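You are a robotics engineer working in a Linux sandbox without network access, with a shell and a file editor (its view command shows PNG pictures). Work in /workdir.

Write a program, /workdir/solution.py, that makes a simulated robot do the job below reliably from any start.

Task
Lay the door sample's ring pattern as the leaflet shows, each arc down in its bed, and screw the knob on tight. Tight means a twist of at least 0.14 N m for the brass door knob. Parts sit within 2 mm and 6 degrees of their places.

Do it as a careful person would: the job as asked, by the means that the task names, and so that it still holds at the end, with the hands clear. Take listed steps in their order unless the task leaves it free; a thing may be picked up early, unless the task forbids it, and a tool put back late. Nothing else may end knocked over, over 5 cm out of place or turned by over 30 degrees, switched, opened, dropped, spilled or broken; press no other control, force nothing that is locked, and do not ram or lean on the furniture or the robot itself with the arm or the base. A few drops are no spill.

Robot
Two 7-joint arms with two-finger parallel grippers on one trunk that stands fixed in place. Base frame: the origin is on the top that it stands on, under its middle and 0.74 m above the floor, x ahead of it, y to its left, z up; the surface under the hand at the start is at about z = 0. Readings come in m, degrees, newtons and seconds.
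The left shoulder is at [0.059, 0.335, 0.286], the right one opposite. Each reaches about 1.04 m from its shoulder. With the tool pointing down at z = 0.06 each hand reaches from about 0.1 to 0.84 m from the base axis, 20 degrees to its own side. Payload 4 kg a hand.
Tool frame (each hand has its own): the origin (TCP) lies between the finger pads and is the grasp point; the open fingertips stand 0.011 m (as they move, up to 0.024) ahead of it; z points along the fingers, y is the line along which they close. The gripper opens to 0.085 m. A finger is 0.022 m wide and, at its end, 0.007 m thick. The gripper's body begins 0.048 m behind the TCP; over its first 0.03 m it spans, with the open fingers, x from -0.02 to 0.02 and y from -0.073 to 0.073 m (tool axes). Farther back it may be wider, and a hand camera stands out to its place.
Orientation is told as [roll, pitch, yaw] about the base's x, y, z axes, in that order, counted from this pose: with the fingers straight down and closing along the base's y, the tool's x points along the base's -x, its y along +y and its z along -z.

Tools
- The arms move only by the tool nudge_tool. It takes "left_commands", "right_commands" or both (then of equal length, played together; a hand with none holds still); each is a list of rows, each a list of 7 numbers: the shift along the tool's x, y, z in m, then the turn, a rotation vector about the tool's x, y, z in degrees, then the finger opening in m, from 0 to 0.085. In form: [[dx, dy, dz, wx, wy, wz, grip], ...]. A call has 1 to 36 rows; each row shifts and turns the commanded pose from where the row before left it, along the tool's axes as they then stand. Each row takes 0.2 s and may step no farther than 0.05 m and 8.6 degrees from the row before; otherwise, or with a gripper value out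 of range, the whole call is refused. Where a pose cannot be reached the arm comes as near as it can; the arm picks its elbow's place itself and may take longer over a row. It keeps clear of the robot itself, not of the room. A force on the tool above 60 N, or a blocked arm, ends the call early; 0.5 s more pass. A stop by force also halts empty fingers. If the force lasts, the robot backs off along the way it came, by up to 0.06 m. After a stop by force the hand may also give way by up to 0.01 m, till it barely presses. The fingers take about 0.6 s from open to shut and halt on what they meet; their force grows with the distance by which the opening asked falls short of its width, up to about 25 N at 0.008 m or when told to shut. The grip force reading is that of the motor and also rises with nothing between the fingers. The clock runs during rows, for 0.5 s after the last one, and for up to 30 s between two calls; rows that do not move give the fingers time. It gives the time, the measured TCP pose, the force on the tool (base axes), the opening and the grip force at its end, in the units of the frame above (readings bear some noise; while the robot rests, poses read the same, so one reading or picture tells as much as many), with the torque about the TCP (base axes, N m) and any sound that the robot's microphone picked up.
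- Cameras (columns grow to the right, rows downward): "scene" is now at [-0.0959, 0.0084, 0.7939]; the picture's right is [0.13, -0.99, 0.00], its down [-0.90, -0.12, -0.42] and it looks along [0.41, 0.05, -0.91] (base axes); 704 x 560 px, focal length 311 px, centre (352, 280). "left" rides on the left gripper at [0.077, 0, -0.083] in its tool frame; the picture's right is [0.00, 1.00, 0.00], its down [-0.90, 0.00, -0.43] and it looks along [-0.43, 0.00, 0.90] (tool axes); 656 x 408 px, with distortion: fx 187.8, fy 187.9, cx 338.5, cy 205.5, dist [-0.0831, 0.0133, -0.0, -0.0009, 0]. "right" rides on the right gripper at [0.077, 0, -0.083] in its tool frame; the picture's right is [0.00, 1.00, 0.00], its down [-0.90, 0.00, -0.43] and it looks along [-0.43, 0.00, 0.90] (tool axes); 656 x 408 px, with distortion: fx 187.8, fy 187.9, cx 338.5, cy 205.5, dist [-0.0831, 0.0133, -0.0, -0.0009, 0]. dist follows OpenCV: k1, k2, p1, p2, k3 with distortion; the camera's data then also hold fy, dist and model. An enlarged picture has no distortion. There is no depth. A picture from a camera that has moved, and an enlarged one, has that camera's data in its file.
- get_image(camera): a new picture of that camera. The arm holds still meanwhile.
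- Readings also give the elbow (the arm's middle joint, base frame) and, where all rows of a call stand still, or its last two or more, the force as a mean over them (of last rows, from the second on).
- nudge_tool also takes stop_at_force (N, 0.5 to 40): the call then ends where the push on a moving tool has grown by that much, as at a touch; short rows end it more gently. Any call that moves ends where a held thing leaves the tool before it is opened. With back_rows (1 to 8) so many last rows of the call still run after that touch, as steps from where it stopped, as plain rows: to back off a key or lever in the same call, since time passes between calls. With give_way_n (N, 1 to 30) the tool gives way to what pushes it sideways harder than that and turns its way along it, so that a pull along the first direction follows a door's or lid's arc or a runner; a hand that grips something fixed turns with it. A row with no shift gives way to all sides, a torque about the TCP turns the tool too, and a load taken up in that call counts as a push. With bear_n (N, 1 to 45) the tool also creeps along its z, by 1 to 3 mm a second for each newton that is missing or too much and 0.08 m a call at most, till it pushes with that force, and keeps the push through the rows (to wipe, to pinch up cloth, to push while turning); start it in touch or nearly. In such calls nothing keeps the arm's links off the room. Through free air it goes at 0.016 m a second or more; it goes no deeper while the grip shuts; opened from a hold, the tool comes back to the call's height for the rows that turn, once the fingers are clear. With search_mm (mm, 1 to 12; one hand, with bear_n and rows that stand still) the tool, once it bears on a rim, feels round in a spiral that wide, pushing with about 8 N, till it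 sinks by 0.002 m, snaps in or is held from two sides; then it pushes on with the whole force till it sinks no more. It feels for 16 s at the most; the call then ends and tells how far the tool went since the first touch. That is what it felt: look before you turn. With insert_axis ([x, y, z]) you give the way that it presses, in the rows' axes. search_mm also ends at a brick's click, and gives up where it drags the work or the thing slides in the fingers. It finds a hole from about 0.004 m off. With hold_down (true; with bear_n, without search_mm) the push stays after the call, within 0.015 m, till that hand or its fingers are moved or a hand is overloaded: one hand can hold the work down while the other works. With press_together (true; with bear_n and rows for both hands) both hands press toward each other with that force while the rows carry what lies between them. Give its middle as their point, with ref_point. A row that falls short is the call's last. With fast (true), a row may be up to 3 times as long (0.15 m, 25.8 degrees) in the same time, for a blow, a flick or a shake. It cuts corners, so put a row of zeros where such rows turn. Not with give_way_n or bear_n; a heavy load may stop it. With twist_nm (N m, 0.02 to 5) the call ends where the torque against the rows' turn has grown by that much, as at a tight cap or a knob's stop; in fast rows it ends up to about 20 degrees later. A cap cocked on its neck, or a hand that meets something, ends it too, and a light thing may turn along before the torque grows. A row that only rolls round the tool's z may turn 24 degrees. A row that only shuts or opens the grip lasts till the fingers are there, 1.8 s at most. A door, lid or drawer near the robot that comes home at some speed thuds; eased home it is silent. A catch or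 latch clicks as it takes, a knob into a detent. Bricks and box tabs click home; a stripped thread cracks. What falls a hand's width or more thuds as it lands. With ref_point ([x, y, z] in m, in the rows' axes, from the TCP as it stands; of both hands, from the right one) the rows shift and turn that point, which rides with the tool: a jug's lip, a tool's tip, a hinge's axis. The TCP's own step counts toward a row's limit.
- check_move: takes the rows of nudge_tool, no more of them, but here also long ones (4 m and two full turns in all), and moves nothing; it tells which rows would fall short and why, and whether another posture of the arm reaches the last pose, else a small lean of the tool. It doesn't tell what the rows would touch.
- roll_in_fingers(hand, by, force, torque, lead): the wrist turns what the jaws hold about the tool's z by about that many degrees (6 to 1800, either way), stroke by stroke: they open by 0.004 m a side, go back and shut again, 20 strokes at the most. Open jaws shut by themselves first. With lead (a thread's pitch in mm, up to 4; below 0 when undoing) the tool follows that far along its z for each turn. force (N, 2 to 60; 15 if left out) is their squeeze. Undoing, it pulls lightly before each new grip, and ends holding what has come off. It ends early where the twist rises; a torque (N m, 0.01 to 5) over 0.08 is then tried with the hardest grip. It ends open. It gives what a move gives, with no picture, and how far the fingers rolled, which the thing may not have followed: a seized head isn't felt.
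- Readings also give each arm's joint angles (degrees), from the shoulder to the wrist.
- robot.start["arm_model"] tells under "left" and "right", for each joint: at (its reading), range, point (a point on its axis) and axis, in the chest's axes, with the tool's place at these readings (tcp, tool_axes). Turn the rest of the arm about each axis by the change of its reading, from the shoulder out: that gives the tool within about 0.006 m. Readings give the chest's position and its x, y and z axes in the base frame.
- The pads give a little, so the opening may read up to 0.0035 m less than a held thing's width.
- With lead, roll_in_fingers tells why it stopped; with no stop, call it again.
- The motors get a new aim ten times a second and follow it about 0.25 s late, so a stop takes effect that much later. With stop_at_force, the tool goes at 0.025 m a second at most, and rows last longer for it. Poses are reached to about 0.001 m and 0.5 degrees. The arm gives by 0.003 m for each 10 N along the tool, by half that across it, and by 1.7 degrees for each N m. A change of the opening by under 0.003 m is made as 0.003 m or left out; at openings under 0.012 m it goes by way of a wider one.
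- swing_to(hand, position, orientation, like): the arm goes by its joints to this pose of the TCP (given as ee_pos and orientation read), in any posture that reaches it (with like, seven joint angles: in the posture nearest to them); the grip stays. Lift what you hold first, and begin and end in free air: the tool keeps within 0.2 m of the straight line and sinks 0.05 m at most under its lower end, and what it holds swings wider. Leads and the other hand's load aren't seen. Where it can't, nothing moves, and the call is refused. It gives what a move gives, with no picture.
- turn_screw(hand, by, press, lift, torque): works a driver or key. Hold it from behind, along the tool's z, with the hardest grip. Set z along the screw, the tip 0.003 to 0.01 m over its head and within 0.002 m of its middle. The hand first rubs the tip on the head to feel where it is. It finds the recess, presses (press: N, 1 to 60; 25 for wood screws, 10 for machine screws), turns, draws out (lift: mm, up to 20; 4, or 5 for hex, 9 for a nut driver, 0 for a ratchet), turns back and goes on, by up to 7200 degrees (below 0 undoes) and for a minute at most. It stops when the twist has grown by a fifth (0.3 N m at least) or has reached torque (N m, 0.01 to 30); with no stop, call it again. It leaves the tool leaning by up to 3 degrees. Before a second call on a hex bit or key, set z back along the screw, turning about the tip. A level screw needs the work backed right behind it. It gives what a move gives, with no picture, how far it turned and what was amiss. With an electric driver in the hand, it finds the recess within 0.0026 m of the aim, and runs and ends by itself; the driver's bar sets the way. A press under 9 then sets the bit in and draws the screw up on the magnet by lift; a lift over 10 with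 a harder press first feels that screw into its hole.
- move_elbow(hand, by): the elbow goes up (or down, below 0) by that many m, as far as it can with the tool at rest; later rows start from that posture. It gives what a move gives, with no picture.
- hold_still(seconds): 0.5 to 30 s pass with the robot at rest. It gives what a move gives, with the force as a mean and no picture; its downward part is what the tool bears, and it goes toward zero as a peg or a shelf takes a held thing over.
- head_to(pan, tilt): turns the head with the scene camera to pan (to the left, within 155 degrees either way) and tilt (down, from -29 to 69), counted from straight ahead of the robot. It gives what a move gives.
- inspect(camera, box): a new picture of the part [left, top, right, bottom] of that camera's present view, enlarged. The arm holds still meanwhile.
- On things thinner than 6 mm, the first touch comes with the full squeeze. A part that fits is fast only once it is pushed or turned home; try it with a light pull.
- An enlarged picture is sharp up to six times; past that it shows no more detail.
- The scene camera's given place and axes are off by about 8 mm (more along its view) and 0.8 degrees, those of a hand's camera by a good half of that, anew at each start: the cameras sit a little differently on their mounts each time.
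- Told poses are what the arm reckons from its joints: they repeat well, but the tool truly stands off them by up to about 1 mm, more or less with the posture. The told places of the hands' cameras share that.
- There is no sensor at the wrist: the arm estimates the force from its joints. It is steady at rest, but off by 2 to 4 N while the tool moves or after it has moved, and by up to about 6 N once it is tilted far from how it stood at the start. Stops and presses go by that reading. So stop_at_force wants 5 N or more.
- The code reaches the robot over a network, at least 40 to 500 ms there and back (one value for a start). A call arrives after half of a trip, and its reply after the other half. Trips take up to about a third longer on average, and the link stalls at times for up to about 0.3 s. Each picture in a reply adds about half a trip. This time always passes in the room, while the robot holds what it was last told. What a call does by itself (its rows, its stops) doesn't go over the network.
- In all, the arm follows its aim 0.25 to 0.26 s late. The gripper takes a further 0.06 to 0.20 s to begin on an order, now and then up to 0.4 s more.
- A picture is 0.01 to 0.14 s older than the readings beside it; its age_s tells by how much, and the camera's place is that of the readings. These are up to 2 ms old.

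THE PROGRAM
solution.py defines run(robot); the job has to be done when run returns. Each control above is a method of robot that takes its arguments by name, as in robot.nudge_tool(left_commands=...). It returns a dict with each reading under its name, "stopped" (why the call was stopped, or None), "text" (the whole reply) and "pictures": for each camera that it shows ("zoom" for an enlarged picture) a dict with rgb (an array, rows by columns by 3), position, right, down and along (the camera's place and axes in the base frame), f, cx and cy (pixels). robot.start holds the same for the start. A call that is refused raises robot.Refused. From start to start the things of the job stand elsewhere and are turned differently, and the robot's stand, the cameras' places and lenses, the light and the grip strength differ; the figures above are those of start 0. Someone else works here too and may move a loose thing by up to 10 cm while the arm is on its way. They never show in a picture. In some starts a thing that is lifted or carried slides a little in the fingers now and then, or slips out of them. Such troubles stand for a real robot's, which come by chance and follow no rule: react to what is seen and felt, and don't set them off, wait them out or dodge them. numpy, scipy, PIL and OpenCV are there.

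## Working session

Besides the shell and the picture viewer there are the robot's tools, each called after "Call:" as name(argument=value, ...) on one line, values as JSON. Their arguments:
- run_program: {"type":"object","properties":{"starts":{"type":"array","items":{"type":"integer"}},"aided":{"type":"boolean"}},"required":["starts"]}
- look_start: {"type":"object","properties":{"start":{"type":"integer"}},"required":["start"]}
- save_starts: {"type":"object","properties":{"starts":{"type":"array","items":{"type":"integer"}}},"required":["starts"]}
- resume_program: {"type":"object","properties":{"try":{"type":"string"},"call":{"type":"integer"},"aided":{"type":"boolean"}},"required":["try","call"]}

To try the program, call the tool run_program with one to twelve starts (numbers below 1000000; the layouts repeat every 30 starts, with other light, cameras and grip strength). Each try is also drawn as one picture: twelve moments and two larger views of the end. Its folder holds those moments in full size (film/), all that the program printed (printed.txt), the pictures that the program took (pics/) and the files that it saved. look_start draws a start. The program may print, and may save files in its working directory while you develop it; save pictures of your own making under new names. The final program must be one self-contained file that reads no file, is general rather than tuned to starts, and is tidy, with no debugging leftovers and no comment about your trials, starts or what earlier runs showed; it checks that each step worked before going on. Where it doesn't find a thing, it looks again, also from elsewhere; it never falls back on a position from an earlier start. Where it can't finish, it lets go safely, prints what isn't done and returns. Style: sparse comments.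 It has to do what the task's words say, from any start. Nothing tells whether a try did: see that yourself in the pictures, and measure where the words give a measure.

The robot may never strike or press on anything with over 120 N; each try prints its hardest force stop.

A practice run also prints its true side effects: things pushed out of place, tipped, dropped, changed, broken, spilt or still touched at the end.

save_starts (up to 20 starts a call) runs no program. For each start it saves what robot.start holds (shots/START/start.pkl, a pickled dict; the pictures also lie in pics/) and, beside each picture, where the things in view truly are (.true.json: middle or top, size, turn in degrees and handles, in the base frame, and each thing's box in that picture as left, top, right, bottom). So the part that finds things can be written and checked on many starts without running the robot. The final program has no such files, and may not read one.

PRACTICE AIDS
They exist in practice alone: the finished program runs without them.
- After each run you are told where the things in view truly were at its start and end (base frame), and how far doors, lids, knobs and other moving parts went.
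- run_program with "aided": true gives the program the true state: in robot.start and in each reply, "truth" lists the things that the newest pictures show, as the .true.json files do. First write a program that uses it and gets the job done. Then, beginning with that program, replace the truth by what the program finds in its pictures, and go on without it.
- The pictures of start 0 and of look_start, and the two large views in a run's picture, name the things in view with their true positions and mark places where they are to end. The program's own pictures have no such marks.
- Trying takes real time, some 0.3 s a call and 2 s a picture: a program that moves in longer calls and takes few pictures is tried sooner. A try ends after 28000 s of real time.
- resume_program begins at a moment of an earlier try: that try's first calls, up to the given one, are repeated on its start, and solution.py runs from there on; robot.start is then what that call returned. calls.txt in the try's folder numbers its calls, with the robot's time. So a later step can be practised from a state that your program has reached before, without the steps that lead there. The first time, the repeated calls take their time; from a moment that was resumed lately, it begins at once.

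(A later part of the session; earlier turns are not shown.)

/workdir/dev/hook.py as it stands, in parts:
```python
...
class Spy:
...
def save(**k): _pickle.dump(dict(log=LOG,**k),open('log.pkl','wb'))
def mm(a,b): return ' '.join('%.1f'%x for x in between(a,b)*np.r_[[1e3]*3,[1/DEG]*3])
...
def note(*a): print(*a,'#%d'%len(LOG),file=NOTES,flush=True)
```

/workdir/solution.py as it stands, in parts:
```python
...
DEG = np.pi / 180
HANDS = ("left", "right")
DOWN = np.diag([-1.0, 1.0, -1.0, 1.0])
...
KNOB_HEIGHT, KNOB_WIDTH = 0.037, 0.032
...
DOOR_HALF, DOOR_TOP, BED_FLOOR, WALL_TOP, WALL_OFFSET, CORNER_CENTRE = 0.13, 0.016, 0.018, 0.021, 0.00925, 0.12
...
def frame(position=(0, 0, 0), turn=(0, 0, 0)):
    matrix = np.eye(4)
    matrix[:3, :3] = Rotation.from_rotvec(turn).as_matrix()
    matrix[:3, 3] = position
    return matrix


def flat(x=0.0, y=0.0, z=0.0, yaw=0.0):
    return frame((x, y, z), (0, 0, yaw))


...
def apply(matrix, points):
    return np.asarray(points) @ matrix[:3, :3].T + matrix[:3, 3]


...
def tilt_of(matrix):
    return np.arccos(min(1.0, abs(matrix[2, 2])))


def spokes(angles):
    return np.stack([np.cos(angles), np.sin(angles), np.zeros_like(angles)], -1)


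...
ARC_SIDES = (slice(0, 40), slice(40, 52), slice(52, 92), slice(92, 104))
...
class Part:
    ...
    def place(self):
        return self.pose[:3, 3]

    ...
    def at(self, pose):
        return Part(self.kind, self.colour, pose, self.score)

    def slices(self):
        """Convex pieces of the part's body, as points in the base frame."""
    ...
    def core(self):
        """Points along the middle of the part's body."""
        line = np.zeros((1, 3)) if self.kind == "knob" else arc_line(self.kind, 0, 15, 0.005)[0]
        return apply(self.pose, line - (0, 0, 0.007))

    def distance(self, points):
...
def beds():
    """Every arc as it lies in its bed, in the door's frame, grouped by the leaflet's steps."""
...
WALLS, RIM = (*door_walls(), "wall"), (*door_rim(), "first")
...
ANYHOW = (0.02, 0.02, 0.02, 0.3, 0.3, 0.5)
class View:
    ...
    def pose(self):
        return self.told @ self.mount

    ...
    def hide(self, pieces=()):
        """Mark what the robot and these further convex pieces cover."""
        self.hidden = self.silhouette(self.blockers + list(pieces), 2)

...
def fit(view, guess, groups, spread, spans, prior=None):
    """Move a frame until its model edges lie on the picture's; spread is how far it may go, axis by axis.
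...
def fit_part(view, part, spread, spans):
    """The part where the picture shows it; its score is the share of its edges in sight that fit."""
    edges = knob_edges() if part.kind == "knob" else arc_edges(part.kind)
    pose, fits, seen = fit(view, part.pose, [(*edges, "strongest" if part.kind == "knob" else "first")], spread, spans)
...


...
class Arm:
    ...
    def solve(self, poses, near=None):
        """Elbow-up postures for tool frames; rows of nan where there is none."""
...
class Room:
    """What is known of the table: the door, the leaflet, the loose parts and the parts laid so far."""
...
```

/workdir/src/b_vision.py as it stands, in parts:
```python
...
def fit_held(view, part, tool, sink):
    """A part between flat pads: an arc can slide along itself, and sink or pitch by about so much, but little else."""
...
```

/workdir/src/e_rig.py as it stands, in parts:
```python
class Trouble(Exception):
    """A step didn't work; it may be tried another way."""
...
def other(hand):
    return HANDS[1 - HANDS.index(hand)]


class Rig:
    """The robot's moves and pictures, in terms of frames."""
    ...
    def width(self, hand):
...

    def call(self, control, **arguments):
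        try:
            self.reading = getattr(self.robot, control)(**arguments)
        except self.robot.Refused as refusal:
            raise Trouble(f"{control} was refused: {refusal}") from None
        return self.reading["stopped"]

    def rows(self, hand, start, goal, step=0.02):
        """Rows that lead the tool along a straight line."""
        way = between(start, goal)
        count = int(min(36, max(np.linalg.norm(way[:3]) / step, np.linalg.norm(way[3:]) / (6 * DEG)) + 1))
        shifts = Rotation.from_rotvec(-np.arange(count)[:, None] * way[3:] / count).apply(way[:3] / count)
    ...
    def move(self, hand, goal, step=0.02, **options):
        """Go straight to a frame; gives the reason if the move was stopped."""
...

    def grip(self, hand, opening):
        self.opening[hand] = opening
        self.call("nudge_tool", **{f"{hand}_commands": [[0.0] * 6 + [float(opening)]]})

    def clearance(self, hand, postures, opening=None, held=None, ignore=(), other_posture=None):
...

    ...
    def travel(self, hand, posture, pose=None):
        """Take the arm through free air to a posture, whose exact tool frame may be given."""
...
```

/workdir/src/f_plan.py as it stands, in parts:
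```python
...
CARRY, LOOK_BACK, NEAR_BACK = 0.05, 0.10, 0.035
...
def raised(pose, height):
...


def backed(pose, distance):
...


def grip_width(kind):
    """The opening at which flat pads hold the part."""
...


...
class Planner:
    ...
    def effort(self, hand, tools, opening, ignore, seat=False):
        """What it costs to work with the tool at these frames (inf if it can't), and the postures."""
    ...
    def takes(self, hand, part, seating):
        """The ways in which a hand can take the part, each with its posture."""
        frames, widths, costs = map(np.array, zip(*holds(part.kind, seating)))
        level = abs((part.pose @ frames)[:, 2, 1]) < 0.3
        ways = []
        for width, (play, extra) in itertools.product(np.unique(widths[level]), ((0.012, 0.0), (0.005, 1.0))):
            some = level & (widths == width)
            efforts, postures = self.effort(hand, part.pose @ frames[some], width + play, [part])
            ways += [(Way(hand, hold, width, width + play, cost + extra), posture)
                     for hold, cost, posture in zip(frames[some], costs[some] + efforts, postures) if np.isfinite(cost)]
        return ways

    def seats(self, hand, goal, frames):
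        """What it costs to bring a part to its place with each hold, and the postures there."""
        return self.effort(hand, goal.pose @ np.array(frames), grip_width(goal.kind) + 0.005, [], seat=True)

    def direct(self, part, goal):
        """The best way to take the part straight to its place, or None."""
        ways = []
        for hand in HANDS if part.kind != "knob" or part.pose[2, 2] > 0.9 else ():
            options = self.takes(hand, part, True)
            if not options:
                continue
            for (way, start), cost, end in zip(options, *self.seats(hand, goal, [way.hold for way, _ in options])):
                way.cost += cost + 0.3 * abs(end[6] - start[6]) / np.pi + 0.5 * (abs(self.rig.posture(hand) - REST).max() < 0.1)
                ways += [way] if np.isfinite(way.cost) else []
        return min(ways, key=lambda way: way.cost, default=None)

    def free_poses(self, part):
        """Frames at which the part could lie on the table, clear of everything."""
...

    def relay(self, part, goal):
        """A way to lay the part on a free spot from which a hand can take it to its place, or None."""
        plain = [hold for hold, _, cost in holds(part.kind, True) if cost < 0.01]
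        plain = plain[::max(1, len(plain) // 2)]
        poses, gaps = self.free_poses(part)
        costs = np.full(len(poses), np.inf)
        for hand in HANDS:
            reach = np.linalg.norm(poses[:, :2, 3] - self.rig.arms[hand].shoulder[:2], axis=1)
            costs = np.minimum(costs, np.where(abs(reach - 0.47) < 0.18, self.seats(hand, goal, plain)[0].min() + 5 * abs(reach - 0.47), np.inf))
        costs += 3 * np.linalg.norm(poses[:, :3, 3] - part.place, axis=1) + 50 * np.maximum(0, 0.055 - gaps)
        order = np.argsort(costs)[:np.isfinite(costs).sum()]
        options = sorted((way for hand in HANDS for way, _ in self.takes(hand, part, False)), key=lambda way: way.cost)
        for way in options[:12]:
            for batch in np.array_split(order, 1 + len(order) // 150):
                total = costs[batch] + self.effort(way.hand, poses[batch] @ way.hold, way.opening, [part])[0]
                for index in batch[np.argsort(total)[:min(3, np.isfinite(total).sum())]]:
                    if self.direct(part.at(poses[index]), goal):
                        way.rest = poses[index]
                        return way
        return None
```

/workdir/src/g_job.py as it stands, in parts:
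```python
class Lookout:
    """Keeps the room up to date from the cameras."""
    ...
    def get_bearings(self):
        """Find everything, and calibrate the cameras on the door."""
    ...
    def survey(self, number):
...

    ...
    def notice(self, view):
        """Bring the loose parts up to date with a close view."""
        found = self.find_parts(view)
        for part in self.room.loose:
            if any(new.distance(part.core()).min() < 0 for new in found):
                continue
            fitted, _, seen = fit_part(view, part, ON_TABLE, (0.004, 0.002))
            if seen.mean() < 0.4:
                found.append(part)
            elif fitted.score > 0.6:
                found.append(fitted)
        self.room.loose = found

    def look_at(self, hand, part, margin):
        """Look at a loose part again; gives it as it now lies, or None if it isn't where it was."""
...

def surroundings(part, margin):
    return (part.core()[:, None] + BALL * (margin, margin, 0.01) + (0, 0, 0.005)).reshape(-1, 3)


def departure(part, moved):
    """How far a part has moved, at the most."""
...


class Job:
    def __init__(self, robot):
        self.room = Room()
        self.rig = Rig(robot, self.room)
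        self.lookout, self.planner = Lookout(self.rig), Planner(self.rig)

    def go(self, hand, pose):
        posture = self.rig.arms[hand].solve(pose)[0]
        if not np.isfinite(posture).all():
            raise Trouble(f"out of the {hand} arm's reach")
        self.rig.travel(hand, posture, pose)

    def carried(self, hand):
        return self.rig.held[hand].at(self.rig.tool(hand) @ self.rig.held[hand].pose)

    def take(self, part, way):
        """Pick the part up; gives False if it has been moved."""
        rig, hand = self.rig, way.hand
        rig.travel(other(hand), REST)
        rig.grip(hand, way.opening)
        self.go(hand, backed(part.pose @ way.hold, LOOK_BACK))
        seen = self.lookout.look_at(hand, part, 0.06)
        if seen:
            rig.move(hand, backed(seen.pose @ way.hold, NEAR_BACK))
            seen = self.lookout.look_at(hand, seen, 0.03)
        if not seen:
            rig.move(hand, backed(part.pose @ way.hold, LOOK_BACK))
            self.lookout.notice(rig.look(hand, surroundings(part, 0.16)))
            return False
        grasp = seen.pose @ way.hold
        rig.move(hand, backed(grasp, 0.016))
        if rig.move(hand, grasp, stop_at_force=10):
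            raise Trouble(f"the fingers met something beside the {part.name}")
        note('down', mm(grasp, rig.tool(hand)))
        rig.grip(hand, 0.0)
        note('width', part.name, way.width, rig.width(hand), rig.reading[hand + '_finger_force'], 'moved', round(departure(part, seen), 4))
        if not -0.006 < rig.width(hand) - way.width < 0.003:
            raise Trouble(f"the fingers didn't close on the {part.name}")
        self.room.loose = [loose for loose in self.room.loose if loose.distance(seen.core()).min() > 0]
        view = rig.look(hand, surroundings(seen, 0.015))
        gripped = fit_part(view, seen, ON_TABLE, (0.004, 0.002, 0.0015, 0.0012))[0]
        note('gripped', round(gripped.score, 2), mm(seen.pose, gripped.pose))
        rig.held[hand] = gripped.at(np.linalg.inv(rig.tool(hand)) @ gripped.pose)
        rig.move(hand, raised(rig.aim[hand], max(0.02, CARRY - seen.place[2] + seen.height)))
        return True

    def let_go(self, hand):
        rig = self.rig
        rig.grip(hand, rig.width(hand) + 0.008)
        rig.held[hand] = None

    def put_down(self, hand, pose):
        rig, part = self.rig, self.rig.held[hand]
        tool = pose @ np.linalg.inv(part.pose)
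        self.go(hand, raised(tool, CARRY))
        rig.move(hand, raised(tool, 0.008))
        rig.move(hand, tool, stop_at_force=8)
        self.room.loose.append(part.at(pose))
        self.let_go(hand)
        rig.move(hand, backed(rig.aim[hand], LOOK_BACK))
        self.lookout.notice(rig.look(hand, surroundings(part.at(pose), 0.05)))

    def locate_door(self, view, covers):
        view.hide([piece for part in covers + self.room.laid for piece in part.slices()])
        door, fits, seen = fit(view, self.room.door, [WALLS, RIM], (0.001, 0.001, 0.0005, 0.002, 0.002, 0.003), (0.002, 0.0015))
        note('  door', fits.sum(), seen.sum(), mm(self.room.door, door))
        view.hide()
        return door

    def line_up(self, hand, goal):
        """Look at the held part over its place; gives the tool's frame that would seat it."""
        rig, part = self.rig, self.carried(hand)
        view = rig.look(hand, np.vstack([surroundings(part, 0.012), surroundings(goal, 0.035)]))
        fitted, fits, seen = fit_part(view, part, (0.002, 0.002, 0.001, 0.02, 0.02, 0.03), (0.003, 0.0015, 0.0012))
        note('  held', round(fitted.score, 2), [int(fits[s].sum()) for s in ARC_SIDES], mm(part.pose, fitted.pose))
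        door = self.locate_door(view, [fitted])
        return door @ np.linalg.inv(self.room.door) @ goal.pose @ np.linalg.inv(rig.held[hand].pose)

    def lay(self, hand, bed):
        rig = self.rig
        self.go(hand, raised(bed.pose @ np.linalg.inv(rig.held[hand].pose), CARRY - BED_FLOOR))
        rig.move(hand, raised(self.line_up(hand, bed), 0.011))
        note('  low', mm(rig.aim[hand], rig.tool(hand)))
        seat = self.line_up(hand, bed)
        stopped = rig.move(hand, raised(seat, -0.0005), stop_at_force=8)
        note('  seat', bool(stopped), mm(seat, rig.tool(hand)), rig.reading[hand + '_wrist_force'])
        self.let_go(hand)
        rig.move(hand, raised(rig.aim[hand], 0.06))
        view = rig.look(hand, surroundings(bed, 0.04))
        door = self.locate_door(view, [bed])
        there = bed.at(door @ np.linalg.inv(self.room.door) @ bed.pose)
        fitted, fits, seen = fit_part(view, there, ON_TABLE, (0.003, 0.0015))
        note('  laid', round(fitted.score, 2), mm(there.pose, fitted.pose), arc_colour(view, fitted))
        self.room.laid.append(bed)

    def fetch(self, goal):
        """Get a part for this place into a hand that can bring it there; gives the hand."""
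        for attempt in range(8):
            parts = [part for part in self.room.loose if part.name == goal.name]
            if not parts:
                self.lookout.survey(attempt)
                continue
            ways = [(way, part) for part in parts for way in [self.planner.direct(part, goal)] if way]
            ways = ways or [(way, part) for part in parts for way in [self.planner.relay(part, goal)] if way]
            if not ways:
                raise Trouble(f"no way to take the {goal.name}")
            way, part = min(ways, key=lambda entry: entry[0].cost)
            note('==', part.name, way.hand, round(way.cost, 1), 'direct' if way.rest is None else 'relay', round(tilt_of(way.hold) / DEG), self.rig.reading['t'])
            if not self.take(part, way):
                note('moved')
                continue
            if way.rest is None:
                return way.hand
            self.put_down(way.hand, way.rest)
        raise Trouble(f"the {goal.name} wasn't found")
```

View /workdir/v/a.png

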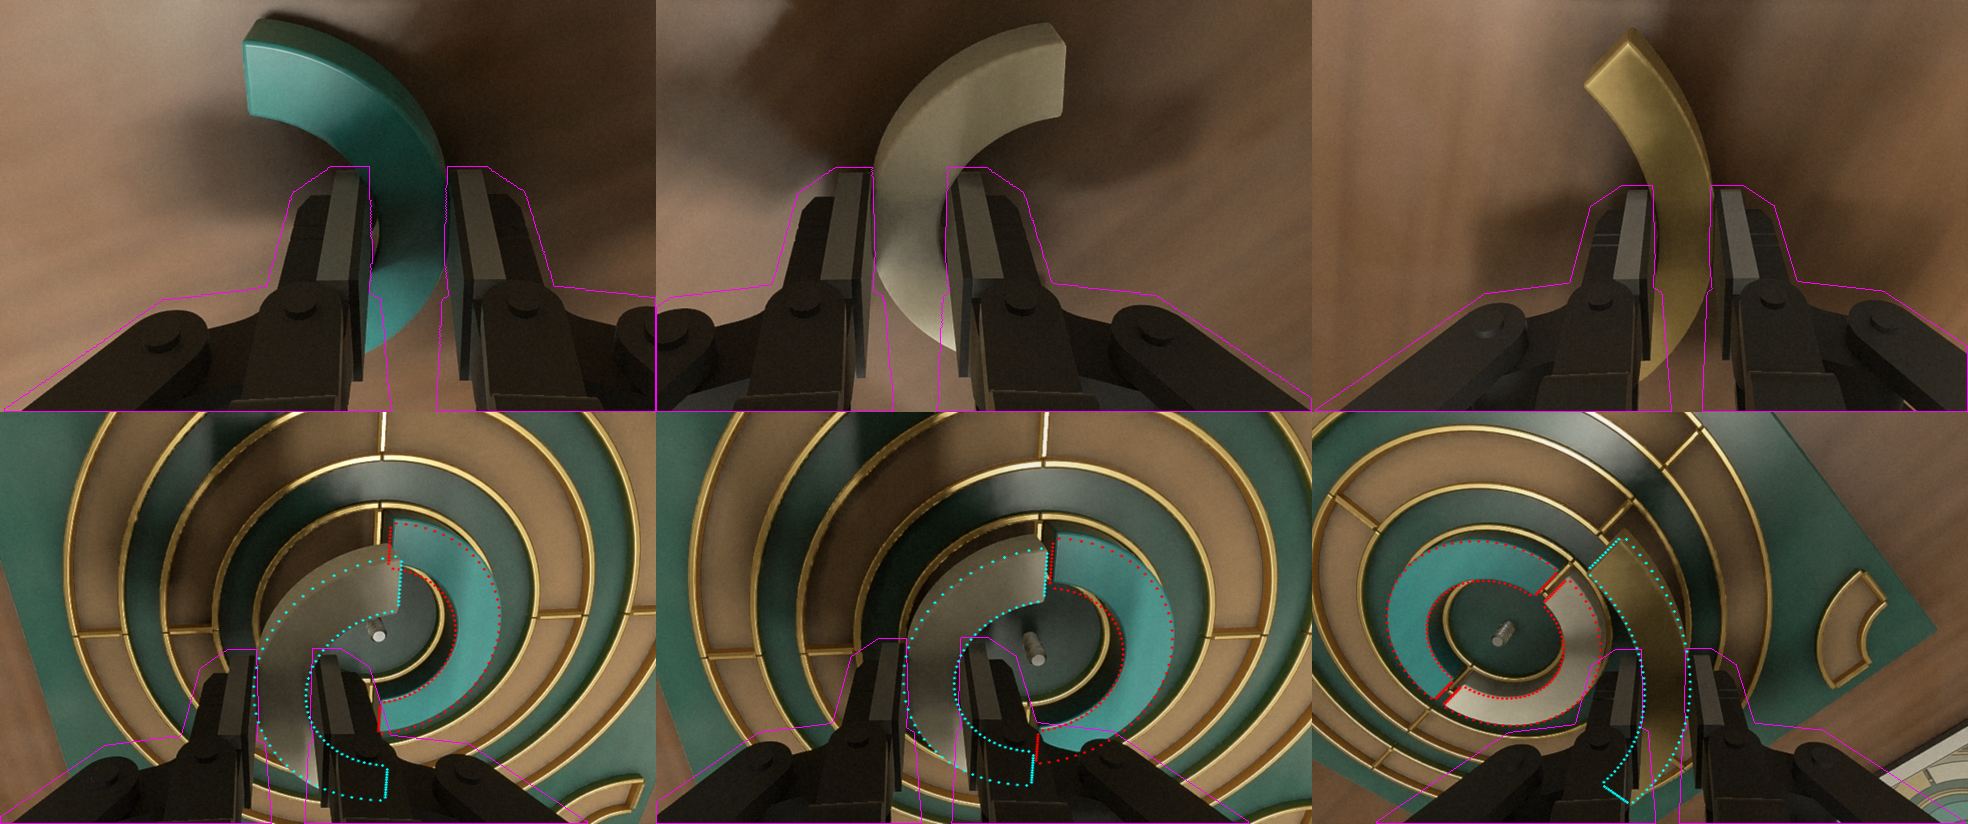

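```bash
cd /workdir; python - <<'E'
p='src/e_rig.py';s=open(p).read()
s=s.replace('''            raise Trouble(f"{control} was refused: {refusal}") from None
        return self.reading["stopped"]
''','''            raise Trouble(f"{control} was refused: {refusal}") from None
        for hand, part in self.held.items():
            if part and (self.width(hand) < 0.008 or "left the tool" in (self.reading["stopped"] or "")):
                self.held[hand], self.aim[hand] = None, self.tool(hand)
                raise Slip(part.at(self.tool(hand) @ part.pose))
        return self.reading["stopped"]
''')
s=s.replace('''

REST =''','''

class Slip(Trouble):
    def __init__(self, part):
        super().__init__(f"the {part.name} slipped out")
        self.part = part


REST =''',1)
s=s.replace('''    def grip(self, hand, opening):''','''    def follow(self, hand, poses, **options):
        """Go through frames that lie close together, a row for each."""
        rows = [row for a, b in zip([self.aim[hand], *poses], poses) for row in self.rows(hand, a, b)]
        stopped = self.call("nudge_tool", **{f"{hand}_commands": rows}, **options)
        self.aim[hand] = self.tool(hand)
        return stopped

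    def grip(self, hand, opening):''')
open(p,'w').write(s)

p='src/f_plan.py';s=open(p).read()
s=s.replace('''    def seats(self, hand, goal, frames):
        """What it costs to bring a part to its place with each hold, and the postures there."""
        return self.effort(hand, goal.pose @ np.array(frames), grip_width(goal.kind) + 0.005, [], seat=True)

    def direct(self, part, goal):
        """The best way to take the part straight to its place, or None."""
        ways = []
        for hand in HANDS if part.kind != "knob" or part.pose[2, 2] > 0.9 else ():''','''    def seats(self, hand, part, goal, frames):
        """What it costs to bring a part to its place with each hold, and the postures there."""
        return self.effort(hand, goal.pose @ np.array(frames), grip_width(goal.kind) + 0.005, [part], seat=True)

    def direct(self, part, goal):
        """The best way to take the part straight to its place, or None."""
        ways = []
        for hand in HANDS:''')
s=s.replace("self.seats(hand, goal, [way","self.seats(hand, part, goal, [way").replace("self.seats(hand, goal, plain)","self.seats(hand, part, goal, plain)")
s=s.replace("[:, 2, 1]) < 0.3","[:, 2, 1]) < 0.6")
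s=s.replace('''    def relay(self, part, goal):''','''    def parking(self, hand):
        """The nearest free spot on which the hand can lay what it holds, or None."""
        part = self.rig.carried(hand)
        poses, gaps = self.free_poses(part)
        costs = 3 * np.linalg.norm(poses[:, :3, 3] - part.place, axis=1) + 50 * np.maximum(0, 0.055 - gaps)
        for batch in np.array_split(np.argsort(costs), 1 + len(costs) // 150):
            tools = poses[batch] @ np.linalg.inv(self.rig.held[hand].pose)
            total = costs[batch] + self.effort(hand, tools, self.rig.width(hand) + 0.008, [])[0]
            if np.isfinite(total).any():
                return poses[batch[total.argmin()]]
        return None

    def relay(self, part, goal):''')
s=s.replace('''                    if self.direct(part.at(poses[index]), goal):
''','''                    if self.direct(part.at(poses[index]), goal):
''')
open(p,'w').write(s)

p='src/e_rig.py';s=open(p).read()
s=s.replace('''    def call(self, control''','''    def carried(self, hand):
        return self.held[hand].at(self.tool(hand) @ self.held[hand].pose)

    def call(self, control''')
open(p,'w').write(s)

p='src/g_job.py';s=open(p).read()
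a=s.index('def surroundings');b=s.index('class Job:')
helpers=s[a:b]
look=s[:a]
look=look.replace("fit_part(view, part, ON","fit_part([view], part, ON")
look=look.rstrip()+'''

    def views_round(self, hand, centre, radius):
        """Views of a round patch from four sides."""
        rig, views = self.rig, []
        rig.travel(other(hand), REST)
        outline = centre + spokes(np.arange(8) * np.pi / 4) * radius
        for bearing in np.radians([45, 135, 225, 315]):
            eye = centre + 0.09 * spokes(bearing) + (0, 0, 0.19)
            poses = [flat(*eye, bearing + yaw * DEG) @ DOWN @ frame(-rig.eyes[hand][:3, 3]) for yaw in (90, -90, 120, -120)]
            spots = [(posture, pose) for posture, pose in zip(rig.arms[hand].solve(poses), poses)
                     if np.isfinite(posture).all() and rig.clearance(hand, posture)[0] > 0.02]
            if spots:
                rig.travel(hand, *min(spots, key=lambda spot: abs(spot[0] - rig.posture(hand)).sum()))
                views.append(rig.look(hand, outline))
        return views

    def locate_door(self, view, covers):
        view.hide([piece for part in covers + self.room.laid for piece in part.slices()])
        door, fits, seen = fit([view], self.room.door, [WALLS, RIM], (0.001, 0.001, 0.0005, 0.002, 0.002, 0.003), (0.003, 0.002, 0.0015))
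        note('  door', fits.sum(), seen.sum(), mm(self.room.door, door))
        view.hide()
        return door

    def door_views(self, hand):
        """Views of the door, each with its camera set right by the door's walls."""
        views = self.views_round(hand, apply(self.room.door, (0, 0, DOOR_TOP)), 0.16)
        for view in views:
            view.told = self.room.door @ np.linalg.inv(self.locate_door(view, [])) @ view.told
            view.hide()
        return views

    def check_beds(self, hand):
        """Count the laid arcs that aren't down in their beds as loose again."""
        views = self.door_views(hand)
        for bed in list(self.room.laid):
            part = fit_part(views, bed, ANYHOW, (0.004, 0.002, 0.0015, 0.0012))[0]
            rise = (part.core() - bed.core())[:, 2]
            note('  check', bed.name, round(part.score, 2), (rise[[0, 7, 14]] * 1e3).round(1), round(departure(bed, part) * 1e3, 1))


'''+helpers
open('src/g_job.py','w').write(look+'''class Job:
    def __init__(self, robot):
        self.room = Room()
        self.rig = Rig(robot, self.room)
        self.lookout, self.planner = Lookout(self.rig), Planner(self.rig)

    def go(self, hand, pose):
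        posture = self.rig.arms[hand].solve(pose)[0]
        if not np.isfinite(posture).all():
            raise Trouble(f"out of the {hand} arm's reach")
        self.rig.travel(hand, posture, pose)

    def take(self, part, way):
        """Pick the part up; gives False if it has been moved."""
        rig, hand = self.rig, way.hand
        rig.travel(other(hand), REST)
        rig.grip(hand, way.opening)
        self.go(hand, backed(part.pose @ way.hold, LOOK_BACK))
        seen = self.lookout.look_at(hand, part, 0.06)
        if seen:
            rig.move(hand, backed(seen.pose @ way.hold, NEAR_BACK))
            seen = self.lookout.look_at(hand, seen, 0.03)
        if not seen:
            rig.move(hand, backed(part.pose @ way.hold, LOOK_BACK))
            self.lookout.notice(rig.look(hand, surroundings(part, 0.16)))
            return False
        grasp = seen.pose @ way.hold
        rig.move(hand, backed(grasp, 0.016))
        if rig.move(hand, grasp, stop_at_force=10):
            raise Trouble(f"the fingers met something beside the {part.name}")
        rig.grip(hand, 0.0)
        note('width', part.name, round(way.width, 4), rig.width(hand), rig.reading[hand + '_finger_force'], 'moved', round(departure(part, seen), 4))
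        if not -0.006 < rig.width(hand) - way.width < 0.003:
            raise Trouble(f"the fingers didn't close on the {part.name}")
        self.room.loose = [loose for loose in self.room.loose if loose.distance(seen.core()).min() > 0]
        gripped = fit_held(rig.look(hand, surroundings(seen, 0.015)), seen, rig.tool(hand), 1e-5)[0]
        note('gripped', round(gripped.score, 2), mm(seen.pose, gripped.pose))
        gripped = gripped if gripped.score > 0.6 and departure(seen, gripped) < 0.004 else seen
        rig.held[hand] = gripped.at(np.linalg.inv(rig.tool(hand)) @ gripped.pose)
        rig.move(hand, raised(rig.aim[hand], max(0.02, CARRY - seen.place[2] + seen.height)))
        return True

    def let_go(self, hand):
        rig = self.rig
        rig.held[hand] = None
        rig.grip(hand, rig.width(hand) + 0.008)

    def put_down(self, hand, pose):
        rig, part = self.rig, self.rig.held[hand]
        tool = pose @ np.linalg.inv(part.pose)
        self.go(hand, raised(tool, CARRY))
        rig.move(hand, raised(tool, 0.008))
        rig.move(hand, tool, stop_at_force=8)
        self.room.loose.append(part.at(pose))
        self.let_go(hand)
        rig.move(hand, backed(rig.aim[hand], LOOK_BACK))
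        self.lookout.notice(rig.look(hand, surroundings(part.at(pose), 0.05)))

    def line_up(self, hand, goal):
        """Look at the held part over its place; gives the tool's frame that would seat it."""
        rig, part = self.rig, self.rig.carried(hand)
        view = rig.look(hand, np.vstack([surroundings(part, 0.012), surroundings(goal, 0.035)]))
        fitted, fits, seen = fit_held(view, part, rig.tool(hand), 1e-5)
        note('  held', round(fitted.score, 2), [int(fits[:, s].sum()) for s in ARC_SIDES], mm(part.pose, fitted.pose))
        door = self.lookout.locate_door(view, [fitted])
        return door @ np.linalg.inv(self.room.door) @ goal.pose @ np.linalg.inv(rig.held[hand].pose)

    def rub_in(self, hand, reach):
        """Bear lightly on the held arc and circle, so that it finds its way between the walls."""
        rig, middle = self.rig, self.rig.aim[hand]
        angles = np.linspace(0, 4 * np.pi, 21)[1:]
        swell = reach * np.minimum(1, np.minimum(angles, 4 * np.pi - angles) / 2)
        poses = [middle @ flat(size * np.cos(angle), size * np.sin(angle), 0, size * np.sin(1.5 * angle) / 0.1) for angle, size in zip(angles, swell)]
        rig.follow(hand, poses, bear_n=6)

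    def lay(self, hand, bed):
        rig = self.rig
        self.go(hand, raised(bed.pose @ np.linalg.inv(rig.held[hand].pose), CARRY - BED_FLOOR))
        rig.move(hand, raised(self.line_up(hand, bed), 0.011))
        seat = self.line_up(hand, bed)
        stopped = rig.move(hand, raised(seat, 0.001), stop_at_force=8)
        note('  seat', bool(stopped), mm(seat, rig.tool(hand)), rig.reading[hand + '_wrist_force'])
        self.rub_in(hand, 0.002)
        note('  rub', mm(seat, rig.tool(hand)), rig.reading[hand + '_wrist_force'], rig.reading['stopped'])
        self.let_go(hand)
        note('  free', mm(seat, rig.tool(hand)), rig.reading[hand + '_wrist_force'])
        rig.move(hand, raised(rig.aim[hand], 0.05))
        self.room.laid.append(bed)

    def fetch(self, goal):
        """Get a part for this place into a hand that can bring it there; gives the hand."""
        for attempt in range(8):
            parts = [part for part in self.room.loose if part.name == goal.name]
            if not parts:
                self.lookout.survey(attempt)
                continue
            ways = [(way, part) for part in parts for way in [self.planner.direct(part, goal)] if way]
            ways = ways or [(way, part) for part in parts for way in [self.planner.relay(part, goal)] if way]
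            if not ways:
                raise Trouble(f"no way to take the {goal.name}")
            way, part = min(ways, key=lambda entry: entry[0].cost)
            note('==', part.name, way.hand, round(way.cost, 1), 'direct' if way.rest is None else 'relay', round(tilt_of(way.hold) / DEG), self.rig.reading['t'])
            if not self.take(part, way):
                note('moved')
                continue
            if way.rest is None:
                return way.hand
            self.put_down(way.hand, way.rest)
        raise Trouble(f"the {goal.name} wasn't found")
''')
E
cat > dev/x4.py <<'E'
def run(robot):
    import traceback
    job=Job(Spy(robot));rig=job.rig
    try:
        job.lookout.get_bearings()
        for step in beds():
          for bed in step:
            bed=bed.at(job.room.door@bed.pose)
            for t in range(3):
              try:
                hand=job.fetch(bed);job.lay(hand,bed);break
              except Slip as e:
                note('SLIP',e,rig.reading['t'],e.part.place.round(3),rig.reading['text'][:200]);h=min(HANDS,key=lambda h:rig.tool(h)[2,3])
                rig.grip(h,.03)
                for v in job.lookout.views_round(h,e.part.place*(1,1,0),.15): job.lookout.notice(v)
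          job.lookout.check_beds(hand)
        goal=Part('knob','brass',job.room.door@flat(z=DOOR_TOP+KNOB_HEIGHT))
        hand=job.fetch(goal)
        tools=np.array([goal.pose@flat(yaw=y*DEG)@np.linalg.inv(rig.held[hand].pose) for y in range(0,360,15)])
        k=np.nanargmin(abs(rig.arms[hand].solve(tools)[:,6]));goal=goal.at(goal.pose@flat(yaw=k*15*DEG))
        job.go(hand,raised(tools[k],.04))
        rig.move(hand,raised(job.line_up(hand,goal),.02))
        seat=job.line_up(hand,goal)
        def tell(n): note(n,mm(seat,rig.tool(hand)),rig.reading['text'])
        rig.move(hand,raised(seat,.004),stop_at_force=8);tell('touch')
        rig.follow(hand,[rig.aim[hand]]*3,bear_n=6);tell('bear')
        rig.held[hand]=None
        for k in range(4):
            rig.call('roll_in_fingers',hand=hand,by=1800,lead=1.0,torque=.22,force=25);tell('roll')
            if 'twist' in rig.reading['text'].split('\n')[0] or 'torque' in rig.reading['text'].split('\n')[0]: break
        rig.aim[hand]=rig.tool(hand);rig.opening[hand]=.045
        rig.move(hand,raised(rig.aim[hand],.05));job.lookout.door_views(hand)
    except Exception: print(traceback.format_exc()[-700:])
    save(door=job.room.door,mounts=job.rig.mounts,leaflet=job.room.leaflet)
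E
cat src/[a-g]_*.py dev/hook.py dev/x4.py > solution.py; python -m pyflakes solution.py 2>&1 | head
```

```text
python3.13: No module named pyflakes
```

Call:
run_program(starts=[0,3], aided=true)

```text
start 0: the program ran to its end; ended at 1090 s after 434 calls; force stops 0; side effects: none; picture: runs/015_start0/film.png
truly, at the start (base frame, m): cream inner arc middle [0.208, -0.43, 0.007], turned -31.0 degrees; teal inner arc middle [0.325, -0.379, 0.007], turned 160.0 degrees; gold middle arc middle [0.439, -0.443, 0.007], turned -167.0 degrees; cream middle arc middle [0.199, -0.273, 0.007], turned 76.0 degrees; gold middle arc middle [0.442, -0.219, 0.007], turned -72.0 degrees; cream middle arc middle [0.516, -0.089, 0.007], turned 77.0 degrees; teal outer arc middle [0.268, 0.242, 0.007], turned -89.0 degrees; gold outer arc middle [0.06, 0.17, 0.007], turned -87.0 degrees; teal outer arc middle [0.593, 0.408, 0.007], turned 47.0 degrees; gold outer arc middle [0.344, 0.267, 0.007], turned -103.0 degrees; cream corner arc middle [0.397, 0.403, 0.007], turned 127.0 degrees; cream corner arc middle [0.122, 0.041, 0.007], turned -89.0 degrees; cream corner arc middle [0.475, 0.251, 0.007], turned -21.0 degrees; cream corner arc middle [0.158, 0.514, 0.007], turned -31.0 degrees; brass door knob middle [0.319, -0.202, 0.019], turned -48.0 degrees; door sample leaflet middle [0.659, 0.027, 0.133], turned -91.0 degrees
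truly, at the end (base frame, m): cream inner arc middle [0.381, -0.001, 0.025], turned -91.0 degrees; teal inner arc middle [0.339, 0.001, 0.025], turned 90.0 degrees; gold middle arc middle [0.318, -0.041, 0.025], turned 135.0 degrees; cream middle arc middle [0.318, 0.041, 0.025], turned 45.0 degrees; gold middle arc middle [0.402, 0.041, 0.025], turned -45.0 degrees; cream middle arc middle [0.402, -0.041, 0.025], turned -135.0 degrees; teal outer arc middle [0.299, -0.062, 0.025], turned 135.0 degrees; gold outer arc middle [0.296, 0.059, 0.027], turned 47.0 degrees; teal outer arc middle [0.421, 0.062, 0.025], turned -45.0 degrees; gold outer arc middle [0.422, -0.061, 0.025], turned -135.0 degrees; cream corner arc middle [0.46, 0.101, 0.025], turned 134.0 degrees; cream corner arc middle [0.259, -0.1, 0.025], turned -44.0 degrees; cream corner arc middle [0.461, -0.101, 0.025], turned 46.0 degrees; cream corner arc middle [0.259, 0.101, 0.025], turned -135.0 degrees; brass door knob middle [0.36, 0.0, 0.037], turned 89.0 degrees; door sample leaflet middle [0.659, 0.027, 0.133], turned -91.0 degrees

start 3: the program ran to its end; ended at 984 s after 393 calls; force stops 0; side effects: none; picture: runs/015_start3/film.png
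truly, at the start (base frame, m): cream inner arc middle [0.188, -0.352, 0.007], turned -86.0 degrees; teal inner arc middle [0.323, -0.328, 0.007], turned 110.0 degrees; gold middle arc middle [0.168, -0.182, 0.007], turned -22.0 degrees; cream middle arc middle [0.143, -0.043, 0.007], turned -91.0 degrees; gold middle arc middle [0.32, -0.214, 0.007], turned -97.0 degrees; cream middle arc middle [0.439, -0.226, 0.007], turned 137.0 degrees; teal outer arc middle [0.476, 0.383, 0.007], turned -40.0 degrees; gold outer arc middle [0.305, 0.21, 0.007], turned -167.0 degrees; teal outer arc middle [0.553, 0.27, 0.007], turned 174.0 degrees; gold outer arc middle [0.187, 0.355, 0.007], turned 73.0 degrees; cream corner arc middle [0.33, 0.374, 0.007], turned 115.0 degrees; cream corner arc middle [0.508, 0.514, 0.007], turned -180.0 degrees; cream corner arc middle [0.311, 0.462, 0.007], turned -170.0 degrees; cream corner arc middle [0.274, 0.316, 0.007], turned -1.0 degrees; brass door knob middle [0.516, -0.053, 0.019], turned 85.0 degrees; door sample leaflet middle [0.657, -0.009, 0.133], turned -92.0 degrees
truly, at the end (base frame, m): cream inner arc middle [0.381, 0.0, 0.025], turned -90.0 degrees; teal inner arc middle [0.339, 0.0, 0.025], turned 90.0 degrees; gold middle arc middle [0.402, 0.041, 0.025], turned -45.0 degrees; cream middle arc middle [0.318, 0.041, 0.026], turned 45.0 degrees; gold middle arc middle [0.318, -0.041, 0.025], turned 135.0 degrees; cream middle arc middle [0.401, -0.041, 0.025], turned -135.0 degrees; teal outer arc middle [0.421, 0.061, 0.025], turned -45.0 degrees; gold outer arc middle [0.421, -0.061, 0.025], turned -135.0 degrees; teal outer arc middle [0.299, -0.061, 0.025], turned 135.0 degrees; gold outer arc middle [0.299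, 0.061, 0.025], turned 45.0 degrees; cream corner arc middle [0.259, 0.101, 0.025], turned -135.0 degrees; cream corner arc middle [0.461, -0.1, 0.025], turned 45.0 degrees; cream corner arc middle [0.26, -0.101, 0.025], turned -46.0 degrees; cream corner arc middle [0.461, 0.101, 0.025], turned 135.0 degrees; brass door knob middle [0.36, 0.0, 0.037], turned -149.0 degrees; door sample leaflet middle [0.657, -0.009, 0.133], turned -92.0 degrees
```

```bash
cd /workdir; f=runs/015_start0/notes.txt; grep -a "^==\|SLIP\|seat\|rub\|free\|held" $f | cut -c1-100 | sed 's/ #.*//' | awk '/^==/{printf "\n"} {printf "%s |", $0}' | sed 's/  */ /g' | cut -c1-330; echo; grep -a check $f | tail -14; sed -n '/== brass/,$p' $f | grep -av "joint\|elbow\|chest\|head\|left_" | cut -c1-330 | head -60
```

```text
== teal inner arc right 1.2 direct 0 78.3 | held 0.89 [11, 0, 20, 10] -0.9 0.5 -0.0 0.0 0.0 -0.7 | held 0.91 [11, 0, 17, 12] 0.0 0.7 -0.0 -0.0 -0.0 0.5 | seat False 0.4 0.3 -1.1 -0.1 -0.1 -0.2 [-1.7, 0.6, 2.2] | rub 0.4 0.3 -0.1 -0.1 0.0 -0.3 [-0.8, -1.6, 4.8] None | free 0.1 0.2 1.3 -0.1 0.0 0.2 [-0.4, 0.0, 1.5] |
== cream inner arc right 1.9 relay 15 119.9 |
== cream inner arc right 0.3 direct 0 150.7 |SLIP the cream inner arc slipped out 175.9 [ 0.525 -0.321 0.064] t: 175.9 |
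== cream inner arc right 0.2 direct 0 194.0 | held 0.92 [15, 0, 18, 12] 0.5 -0.7 0.0 -0.0 -0.0 -0.8 | held 0.94 [14, 0, 19, 11] 0.3 -0.2 0.0 -0.0 -0.0 -0.3 | seat False 0.1 -0.1 -1.8 -0.2 0.0 0.2 [-0.8, -0.6, 4.4] | rub 0.3 -0.1 0.4 -0.1 0.1 -0.0 [0.2, 0.8, 6.2] None | free 0.2 -0.1 0.5 -0.1 0.1 -0.0 [1.1, 1.2, 1.1] |
== gold middle arc right 0.0 direct 0 246.0 | held 0.82 [9, 0, 17, 10] -0.7 -0.3 0.0 0.0 -0.0 0.2 | held 0.89 [12, 0, 16, 12] -0.1 0.1 0.0 -0.0 -0.0 0.6 | seat False 0.0 0.1 -0.7 -0.1 0.0 0.1 [-1.4, -0.6, 2.3] | rub -0.5 0.3 1.3 -0.1 0.0 -0.1 [-0.8, -1.5, 5.9] None | free -0.5 0.3 1.3 -0.1 0.1 -0.1 [-0.7, -0.8, 0.8] |
== cream middle arc right 2.1 direct 0 278.9 | held 1.0 [0, 12, 7, 0] 0.3 1.4 0.0 -0.0 -0.0 1.1 | held 1.0 [0, 12, 6, 0] 0.7 1.3 0.0 0.0 -0.0 1.1 | seat False 0.2 0.3 -1.6 -0.1 -0.1 -0.3 [-0.6, 0.4, 1.9] | rub 0.1 0.1 -0.0 0.0 -0.2 -0.3 [-2.2, 0.5, 5.9] None | free 0.4 0.0 1.3 0.0 -0.1 -0.1 [-1.3, -1.2, 2.6] |
== gold middle arc right 0.2 direct 0 314.8 | held 0.91 [12, 0, 16, 12] -0.5 -0.2 -0.0 0.0 0.0 -0.2 | held 0.98 [12, 0, 20, 12] -0.9 -0.1 -0.0 0.0 0.0 -0.2 | seat False -0.0 0.5 -2.1 0.2 -0.0 -0.0 [-0.4, 0.8, 4.8] | rub -0.2 0.9 0.3 -0.2 -0.0 -0.3 [-1.8, -1.7, 5.8] None | free -0.2 0.9 0.3 -0.2 -0.0 -0.2 [0.3, -0.5, 2.3] |
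== cream middle arc left 2.5 direct 0 354.8 | held 0.95 [0, 10, 11, 0] 0.0 0.8 0.0 -0.0 0.0 0.6 | held 1.0 [0, 12, 8, 0] 0.4 1.1 0.0 -0.0 -0.0 0.9 | seat False -0.2 0.3 -1.3 -0.1 -0.1 0.1 [0.1, 0.6, 1.6] | rub -0.1 -0.2 0.5 -0.1 0.1 -0.0 [-0.4, 1.6, 7.2] None | free -0.1 -0.3 0.5 -0.1 -0.1 -0.0 [0.3, 0.3, 0.0] |
== teal outer arc left 0.1 direct 0 415.4 | held 0.77 [11, 7, 18, 0] 0.7 1.4 -0.0 -0.0 0.0 0.7 | held 0.77 [15, 8, 14, 0] 0.9 -0.1 -0.0 0.0 0.0 0.2 | seat False 0.1 0.4 -1.5 0.1 -0.1 -0.2 [-0.3, -1.3, 1.3] | rub 0.7 0.3 1.1 -0.1 0.4 -0.1 [-1.6, 0.6, 4.2] None | free 0.5 0.1 1.1 -0.1 0.4 -0.1 [-0.8, 0.4, -2.0] |
== gold outer arc left 0.5 direct 0 457.2 | held 0.83 [9, 12, 18, 0] -0.5 1.3 0.0 -0.0 -0.0 0.3 | held 0.88 [15, 12, 15, 0] -0.2 0.5 0.0 0.0 -0.0 0.2 | seat False 0.2 -0.3 -0.8 0.1 -0.0 -0.2 [0.8, -0.9, 1.5] | rub 0.0 -1.1 0.9 0.2 0.1 -0.2 [-2.9, 1.5, 4.8] None | free -0.0 -0.9 0.9 0.2 0.1 -0.1 [-2.9, 2.3, -0.6] |
== teal outer arc right 0.7 direct 0 488.8 | held 0.77 [12, 0, 17, 7] -0.4 0.5 0.0 0.0 0.0 0.4 | held 0.57 [9, 0, 8, 10] -0.2 1.5 -0.0 -0.0 0.0 0.8 | seat False 0.1 0.5 -1.9 -0.1 0.1 0.1 [-1.3, -0.1, 5.6] | rub -0.3 0.9 0.5 -0.2 -0.1 -0.2 [-3.4, -1.1, 6.0] None | free -0.3 1.1 0.5 -0.1 -0.1 -0.2 [-1.7, -0.1, 2.2] |
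== gold outer arc right 1.3 direct 0 534.5 | held 0.56 [10, 0, 22, 0] -0.7 -0.3 0.0 0.0 -0.0 -0.0 | held 0.74 [20, 0, 22, 0] -1.4 -0.5 0.0 0.0 -0.0 0.0 | seat False -0.4 1.0 -4.5 -0.0 -0.1 0.1 [0.0, 0.4, 7.8] | rub -0.8 1.1 -0.5 -0.3 -0.4 0.2 [-1.7, 2.4, 7.0] None | free -0.8 1.1 -0.4 -0.3 -0.5 0.4 [-1.1, 0.4, 1.7] |
== cream corner arc left 0.6 direct 0 591.6 | held 0.73 [0, 0, 18, 6] -0.5 -0.6 -0.0 0.0 0.0 -1.5 | held 0.97 [0, 0, 23, 8] -0.4 -0.7 -0.0 0.0 0.0 -1.6 | seat False 0.5 -0.1 -2.6 0.0 0.0 0.2 [1.0, 0.2, 3.4] | rub 1.6 -0.1 0.4 0.0 0.4 -0.1 [1.3, -0.8, 5.2] None | free 1.4 -0.1 0.5 0.0 0.4 -0.1 [0.1, -0.3, -0.2] |
== cream corner arc left 0.2 direct 0 628.2 | held 0.98 [8, 10, 22, 8] -0.6 -0.6 0.0 0.0 0.0 1.2 | held 0.96 [8, 10, 23, 8] -0.5 -0.2 0.0 0.0 -0.0 0.3 | seat False 0.1 -0.4 -2.2 -0.1 -0.1 0.0 [-0.9, -0.2, 4.0] | rub 0.5 -0.5 0.6 0.1 0.4 -0.2 [-1.6, 4.3, 6.4] None | free 0.5 -0.5 0.7 0.1 0.4 -0.2 [0.5, 0.8, -1.1] |
== cream corner arc right 1.9 relay 15 660.2 |
== cream corner arc right 0.4 direct 0 698.9 | held 0.81 [18, 7, 13, 8] 0.8 0.4 -0.0 -0.0 0.0 0.9 | held 0.92 [12, 8, 21, 6] -0.1 -0.0 0.0 0.0 -0.0 0.0 | seat False 0.7 0.5 -2.5 0.2 -0.0 0.0 [-0.3, -2.3, 6.5] | rub 1.0 0.4 -0.1 -0.0 0.3 -0.3 [1.2, -2.1, 5.5] None | free 0.2 -0.0 0.2 -0.0 0.1 0.0 [-0.2, 0.8, 1.1] |
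== cream corner arc left 2.7 relay 25 740.4 |
== cream corner arc left 0.2 direct 0 776.3 | held 0.95 [15, 9, 21, 11] -0.3 1.4 -0.0 -0.0 0.0 0.1 | held 0.96 [15, 9, 20, 10] -0.1 0.8 0.0 -0.0 -0.0 0.0 | seat False 0.1 -0.3 -0.7 -0.1 0.1 -0.1 [1.1, 0.1, 0.1] | rub -0.2 -0.3 -0.0 0.0 0.2 -0.1 [-1.4, 1.5, 5.9] None | free -0.2 -0.4 -0.0 -0.1 0.2 -0.2 [-1.8, 0.7, -2.5] |
== brass knob left 0.0 direct 0 836.5 | held 0.89 [23, 11, 20, 4] -1.0 -0.9 0.0 -0.0 -0.0 -0.0 | held 0.94 [25, 11, 20, 4] -0.8 -0.8 0.0 -0.0 -0.0 -0.0 |

  check teal inner arc 0.76 [-1.6 -1.  -1.7] 1.8 #118
  check cream inner arc 0.72 [-3.3 -1.  -2. ] 3.3 #118
  check gold middle arc 0.84 [-1.  -1.3 -2.3] 2.4 #118
  check cream middle arc 0.82 [-2.4 -1.4 -1.5] 2.5 #118
  check gold middle arc 0.88 [-1.9 -0.7 -1.4] 2.1 #118
  check cream middle arc 0.79 [-0.9 -0.4 -1.8] 2.1 #118
  check teal outer arc 0.86 [-2.1 -0.8 -0.8] 2.4 #118
  check gold outer arc 0.86 [-0.5 -0.7 -1.8] 2.0 #118
  check teal outer arc 0.82 [-1.7 -0.7 -1.3] 2.2 #118
  check gold outer arc 0.82 [-1.8 -1.4  0.5] 4.5 #118
  check cream corner arc 0.99 [-1.4 -2.1 -2. ] 2.5 #118
  check cream corner arc 0.95 [-1.2 -1.6 -1.3] 1.8 #118
  check cream corner arc 0.94 [-1.9 -2.4 -1.8] 2.8 #118
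  check cream corner arc 0.93 [-2.1 -2.6 -2. ] 3.2 #118
== brass knob left 0.0 direct 0 836.5 #118
width brass knob 0.032 0.0316 24.6 moved 0.0006 #120
gripped 0.95 -0.2 0.1 -0.0 0.0 0.0 -0.0 #121
  held 0.89 [23, 11, 20, 4] -1.0 -0.9 0.0 -0.0 -0.0 -0.0 #122
  door 0 0 0.0 -0.0 0.0 0.0 0.0 0.0 #122
  held 0.94 [25, 11, 20, 4] -0.8 -0.8 0.0 -0.0 -0.0 -0.0 #123
  door 0 0 0.0 -0.0 0.0 0.0 0.0 0.0 #123
touch -0.6 0.8 -8.3 0.0 0.2 0.2 t: 870.9
right_ee_pos: [0.4893, -0.3288, 0.7419]
right_orientation: [0.0, 64.8, 179.9]
right_wrist_force: [-1.5, -0.8, 1.9]
right_moment: [0.4, 0.27, -0.07]
right_gripper_width: 0.026
right_finger_force: 0.1
stopped in row 1 (left hand): the force on the tool changed by as much as was asked; the commanded pose now lies on the row's line, as far along as the tool got #123
bear -0.5 0.7 -8.3 0.0 0.1 0.2 t: 872.5
right_ee_pos: [0.4893, -0.3288, 0.7419]
right_orientation: [0.0, 64.8, 179.9]
right_wrist_force: [-1.5, -0.9, 1.8]
right_mean force: [-1.49, -0.84, 1.85]
right_moment: [0.4, 0.27, -0.06]
right_gripper_width: 0.026
right_finger_force: 0.1
roll 0.0 1.5 -6.1 -0.3 1.3 -149.7 t: 938.0
right_ee_pos: [0.4893, -0.3288, 0.7419]
right_orientation: [0.0, 64.8, 179.9]
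right_wrist_force: [-1.5, -1.1, 1.9]
right_mean force: [-1.49, -1.07, 1.94]
right_moment: [0.43, 0.28, -0.04]
right_gripper_width: 0.026
right_finger_force: 0.0
fingers rolled: 930.0
strokes: 6 #123
roll -0.0 1.2 -5.5 -1.3 0.8 -139.6 t: 999.1
right_ee_pos: [0.4893, -0.3288, 0.7419]
right_orientation: [0.0, 64.8, 179.9]
right_wrist_force: [-1.5, -1.0, 1.9]
right_mean force: [-1.45, -0.94, 1.95]
right_moment: [0.44, 0.29, -0.06]
right_gripper_width: 0.026
right_finger_force: 0.1
fingers rolled: 730.0
strokes: 5 #123
roll -0.8 1.0 -4.9 1.5 1.1 122.2 t: 1054.2
right_ee_pos: [0.4893, -0.3288, 0.7419]
right_orientation: [0.0, 64.8, 179.9]
right_wrist_force: [-1.4, -0.8, 2.0]
right_mean force: [-1.48, -0.78, 2.05]
right_moment: [0.42, 0.29, -0.11]
right_gripper_width: 0.026
right_finger_force: 0.1
fingers rolled: 492.0
strokes: 5
stopped: the twist at the wrist rose to the torque asked for #123
roll -0.7 1.0 -4.9 1.3 0.8 127.7 t: 1066.7
right_ee_pos: [0.4894, -0.3288, 0.7419]
right_orientation: [0.0, 64.8, 179.9]
right_wrist_force: [-1.4, -0.8, 2.0]
right_mean force: [-1.43, -0.77, 2.05]
right_moment: [0.42, 0.29, -0.08]
```

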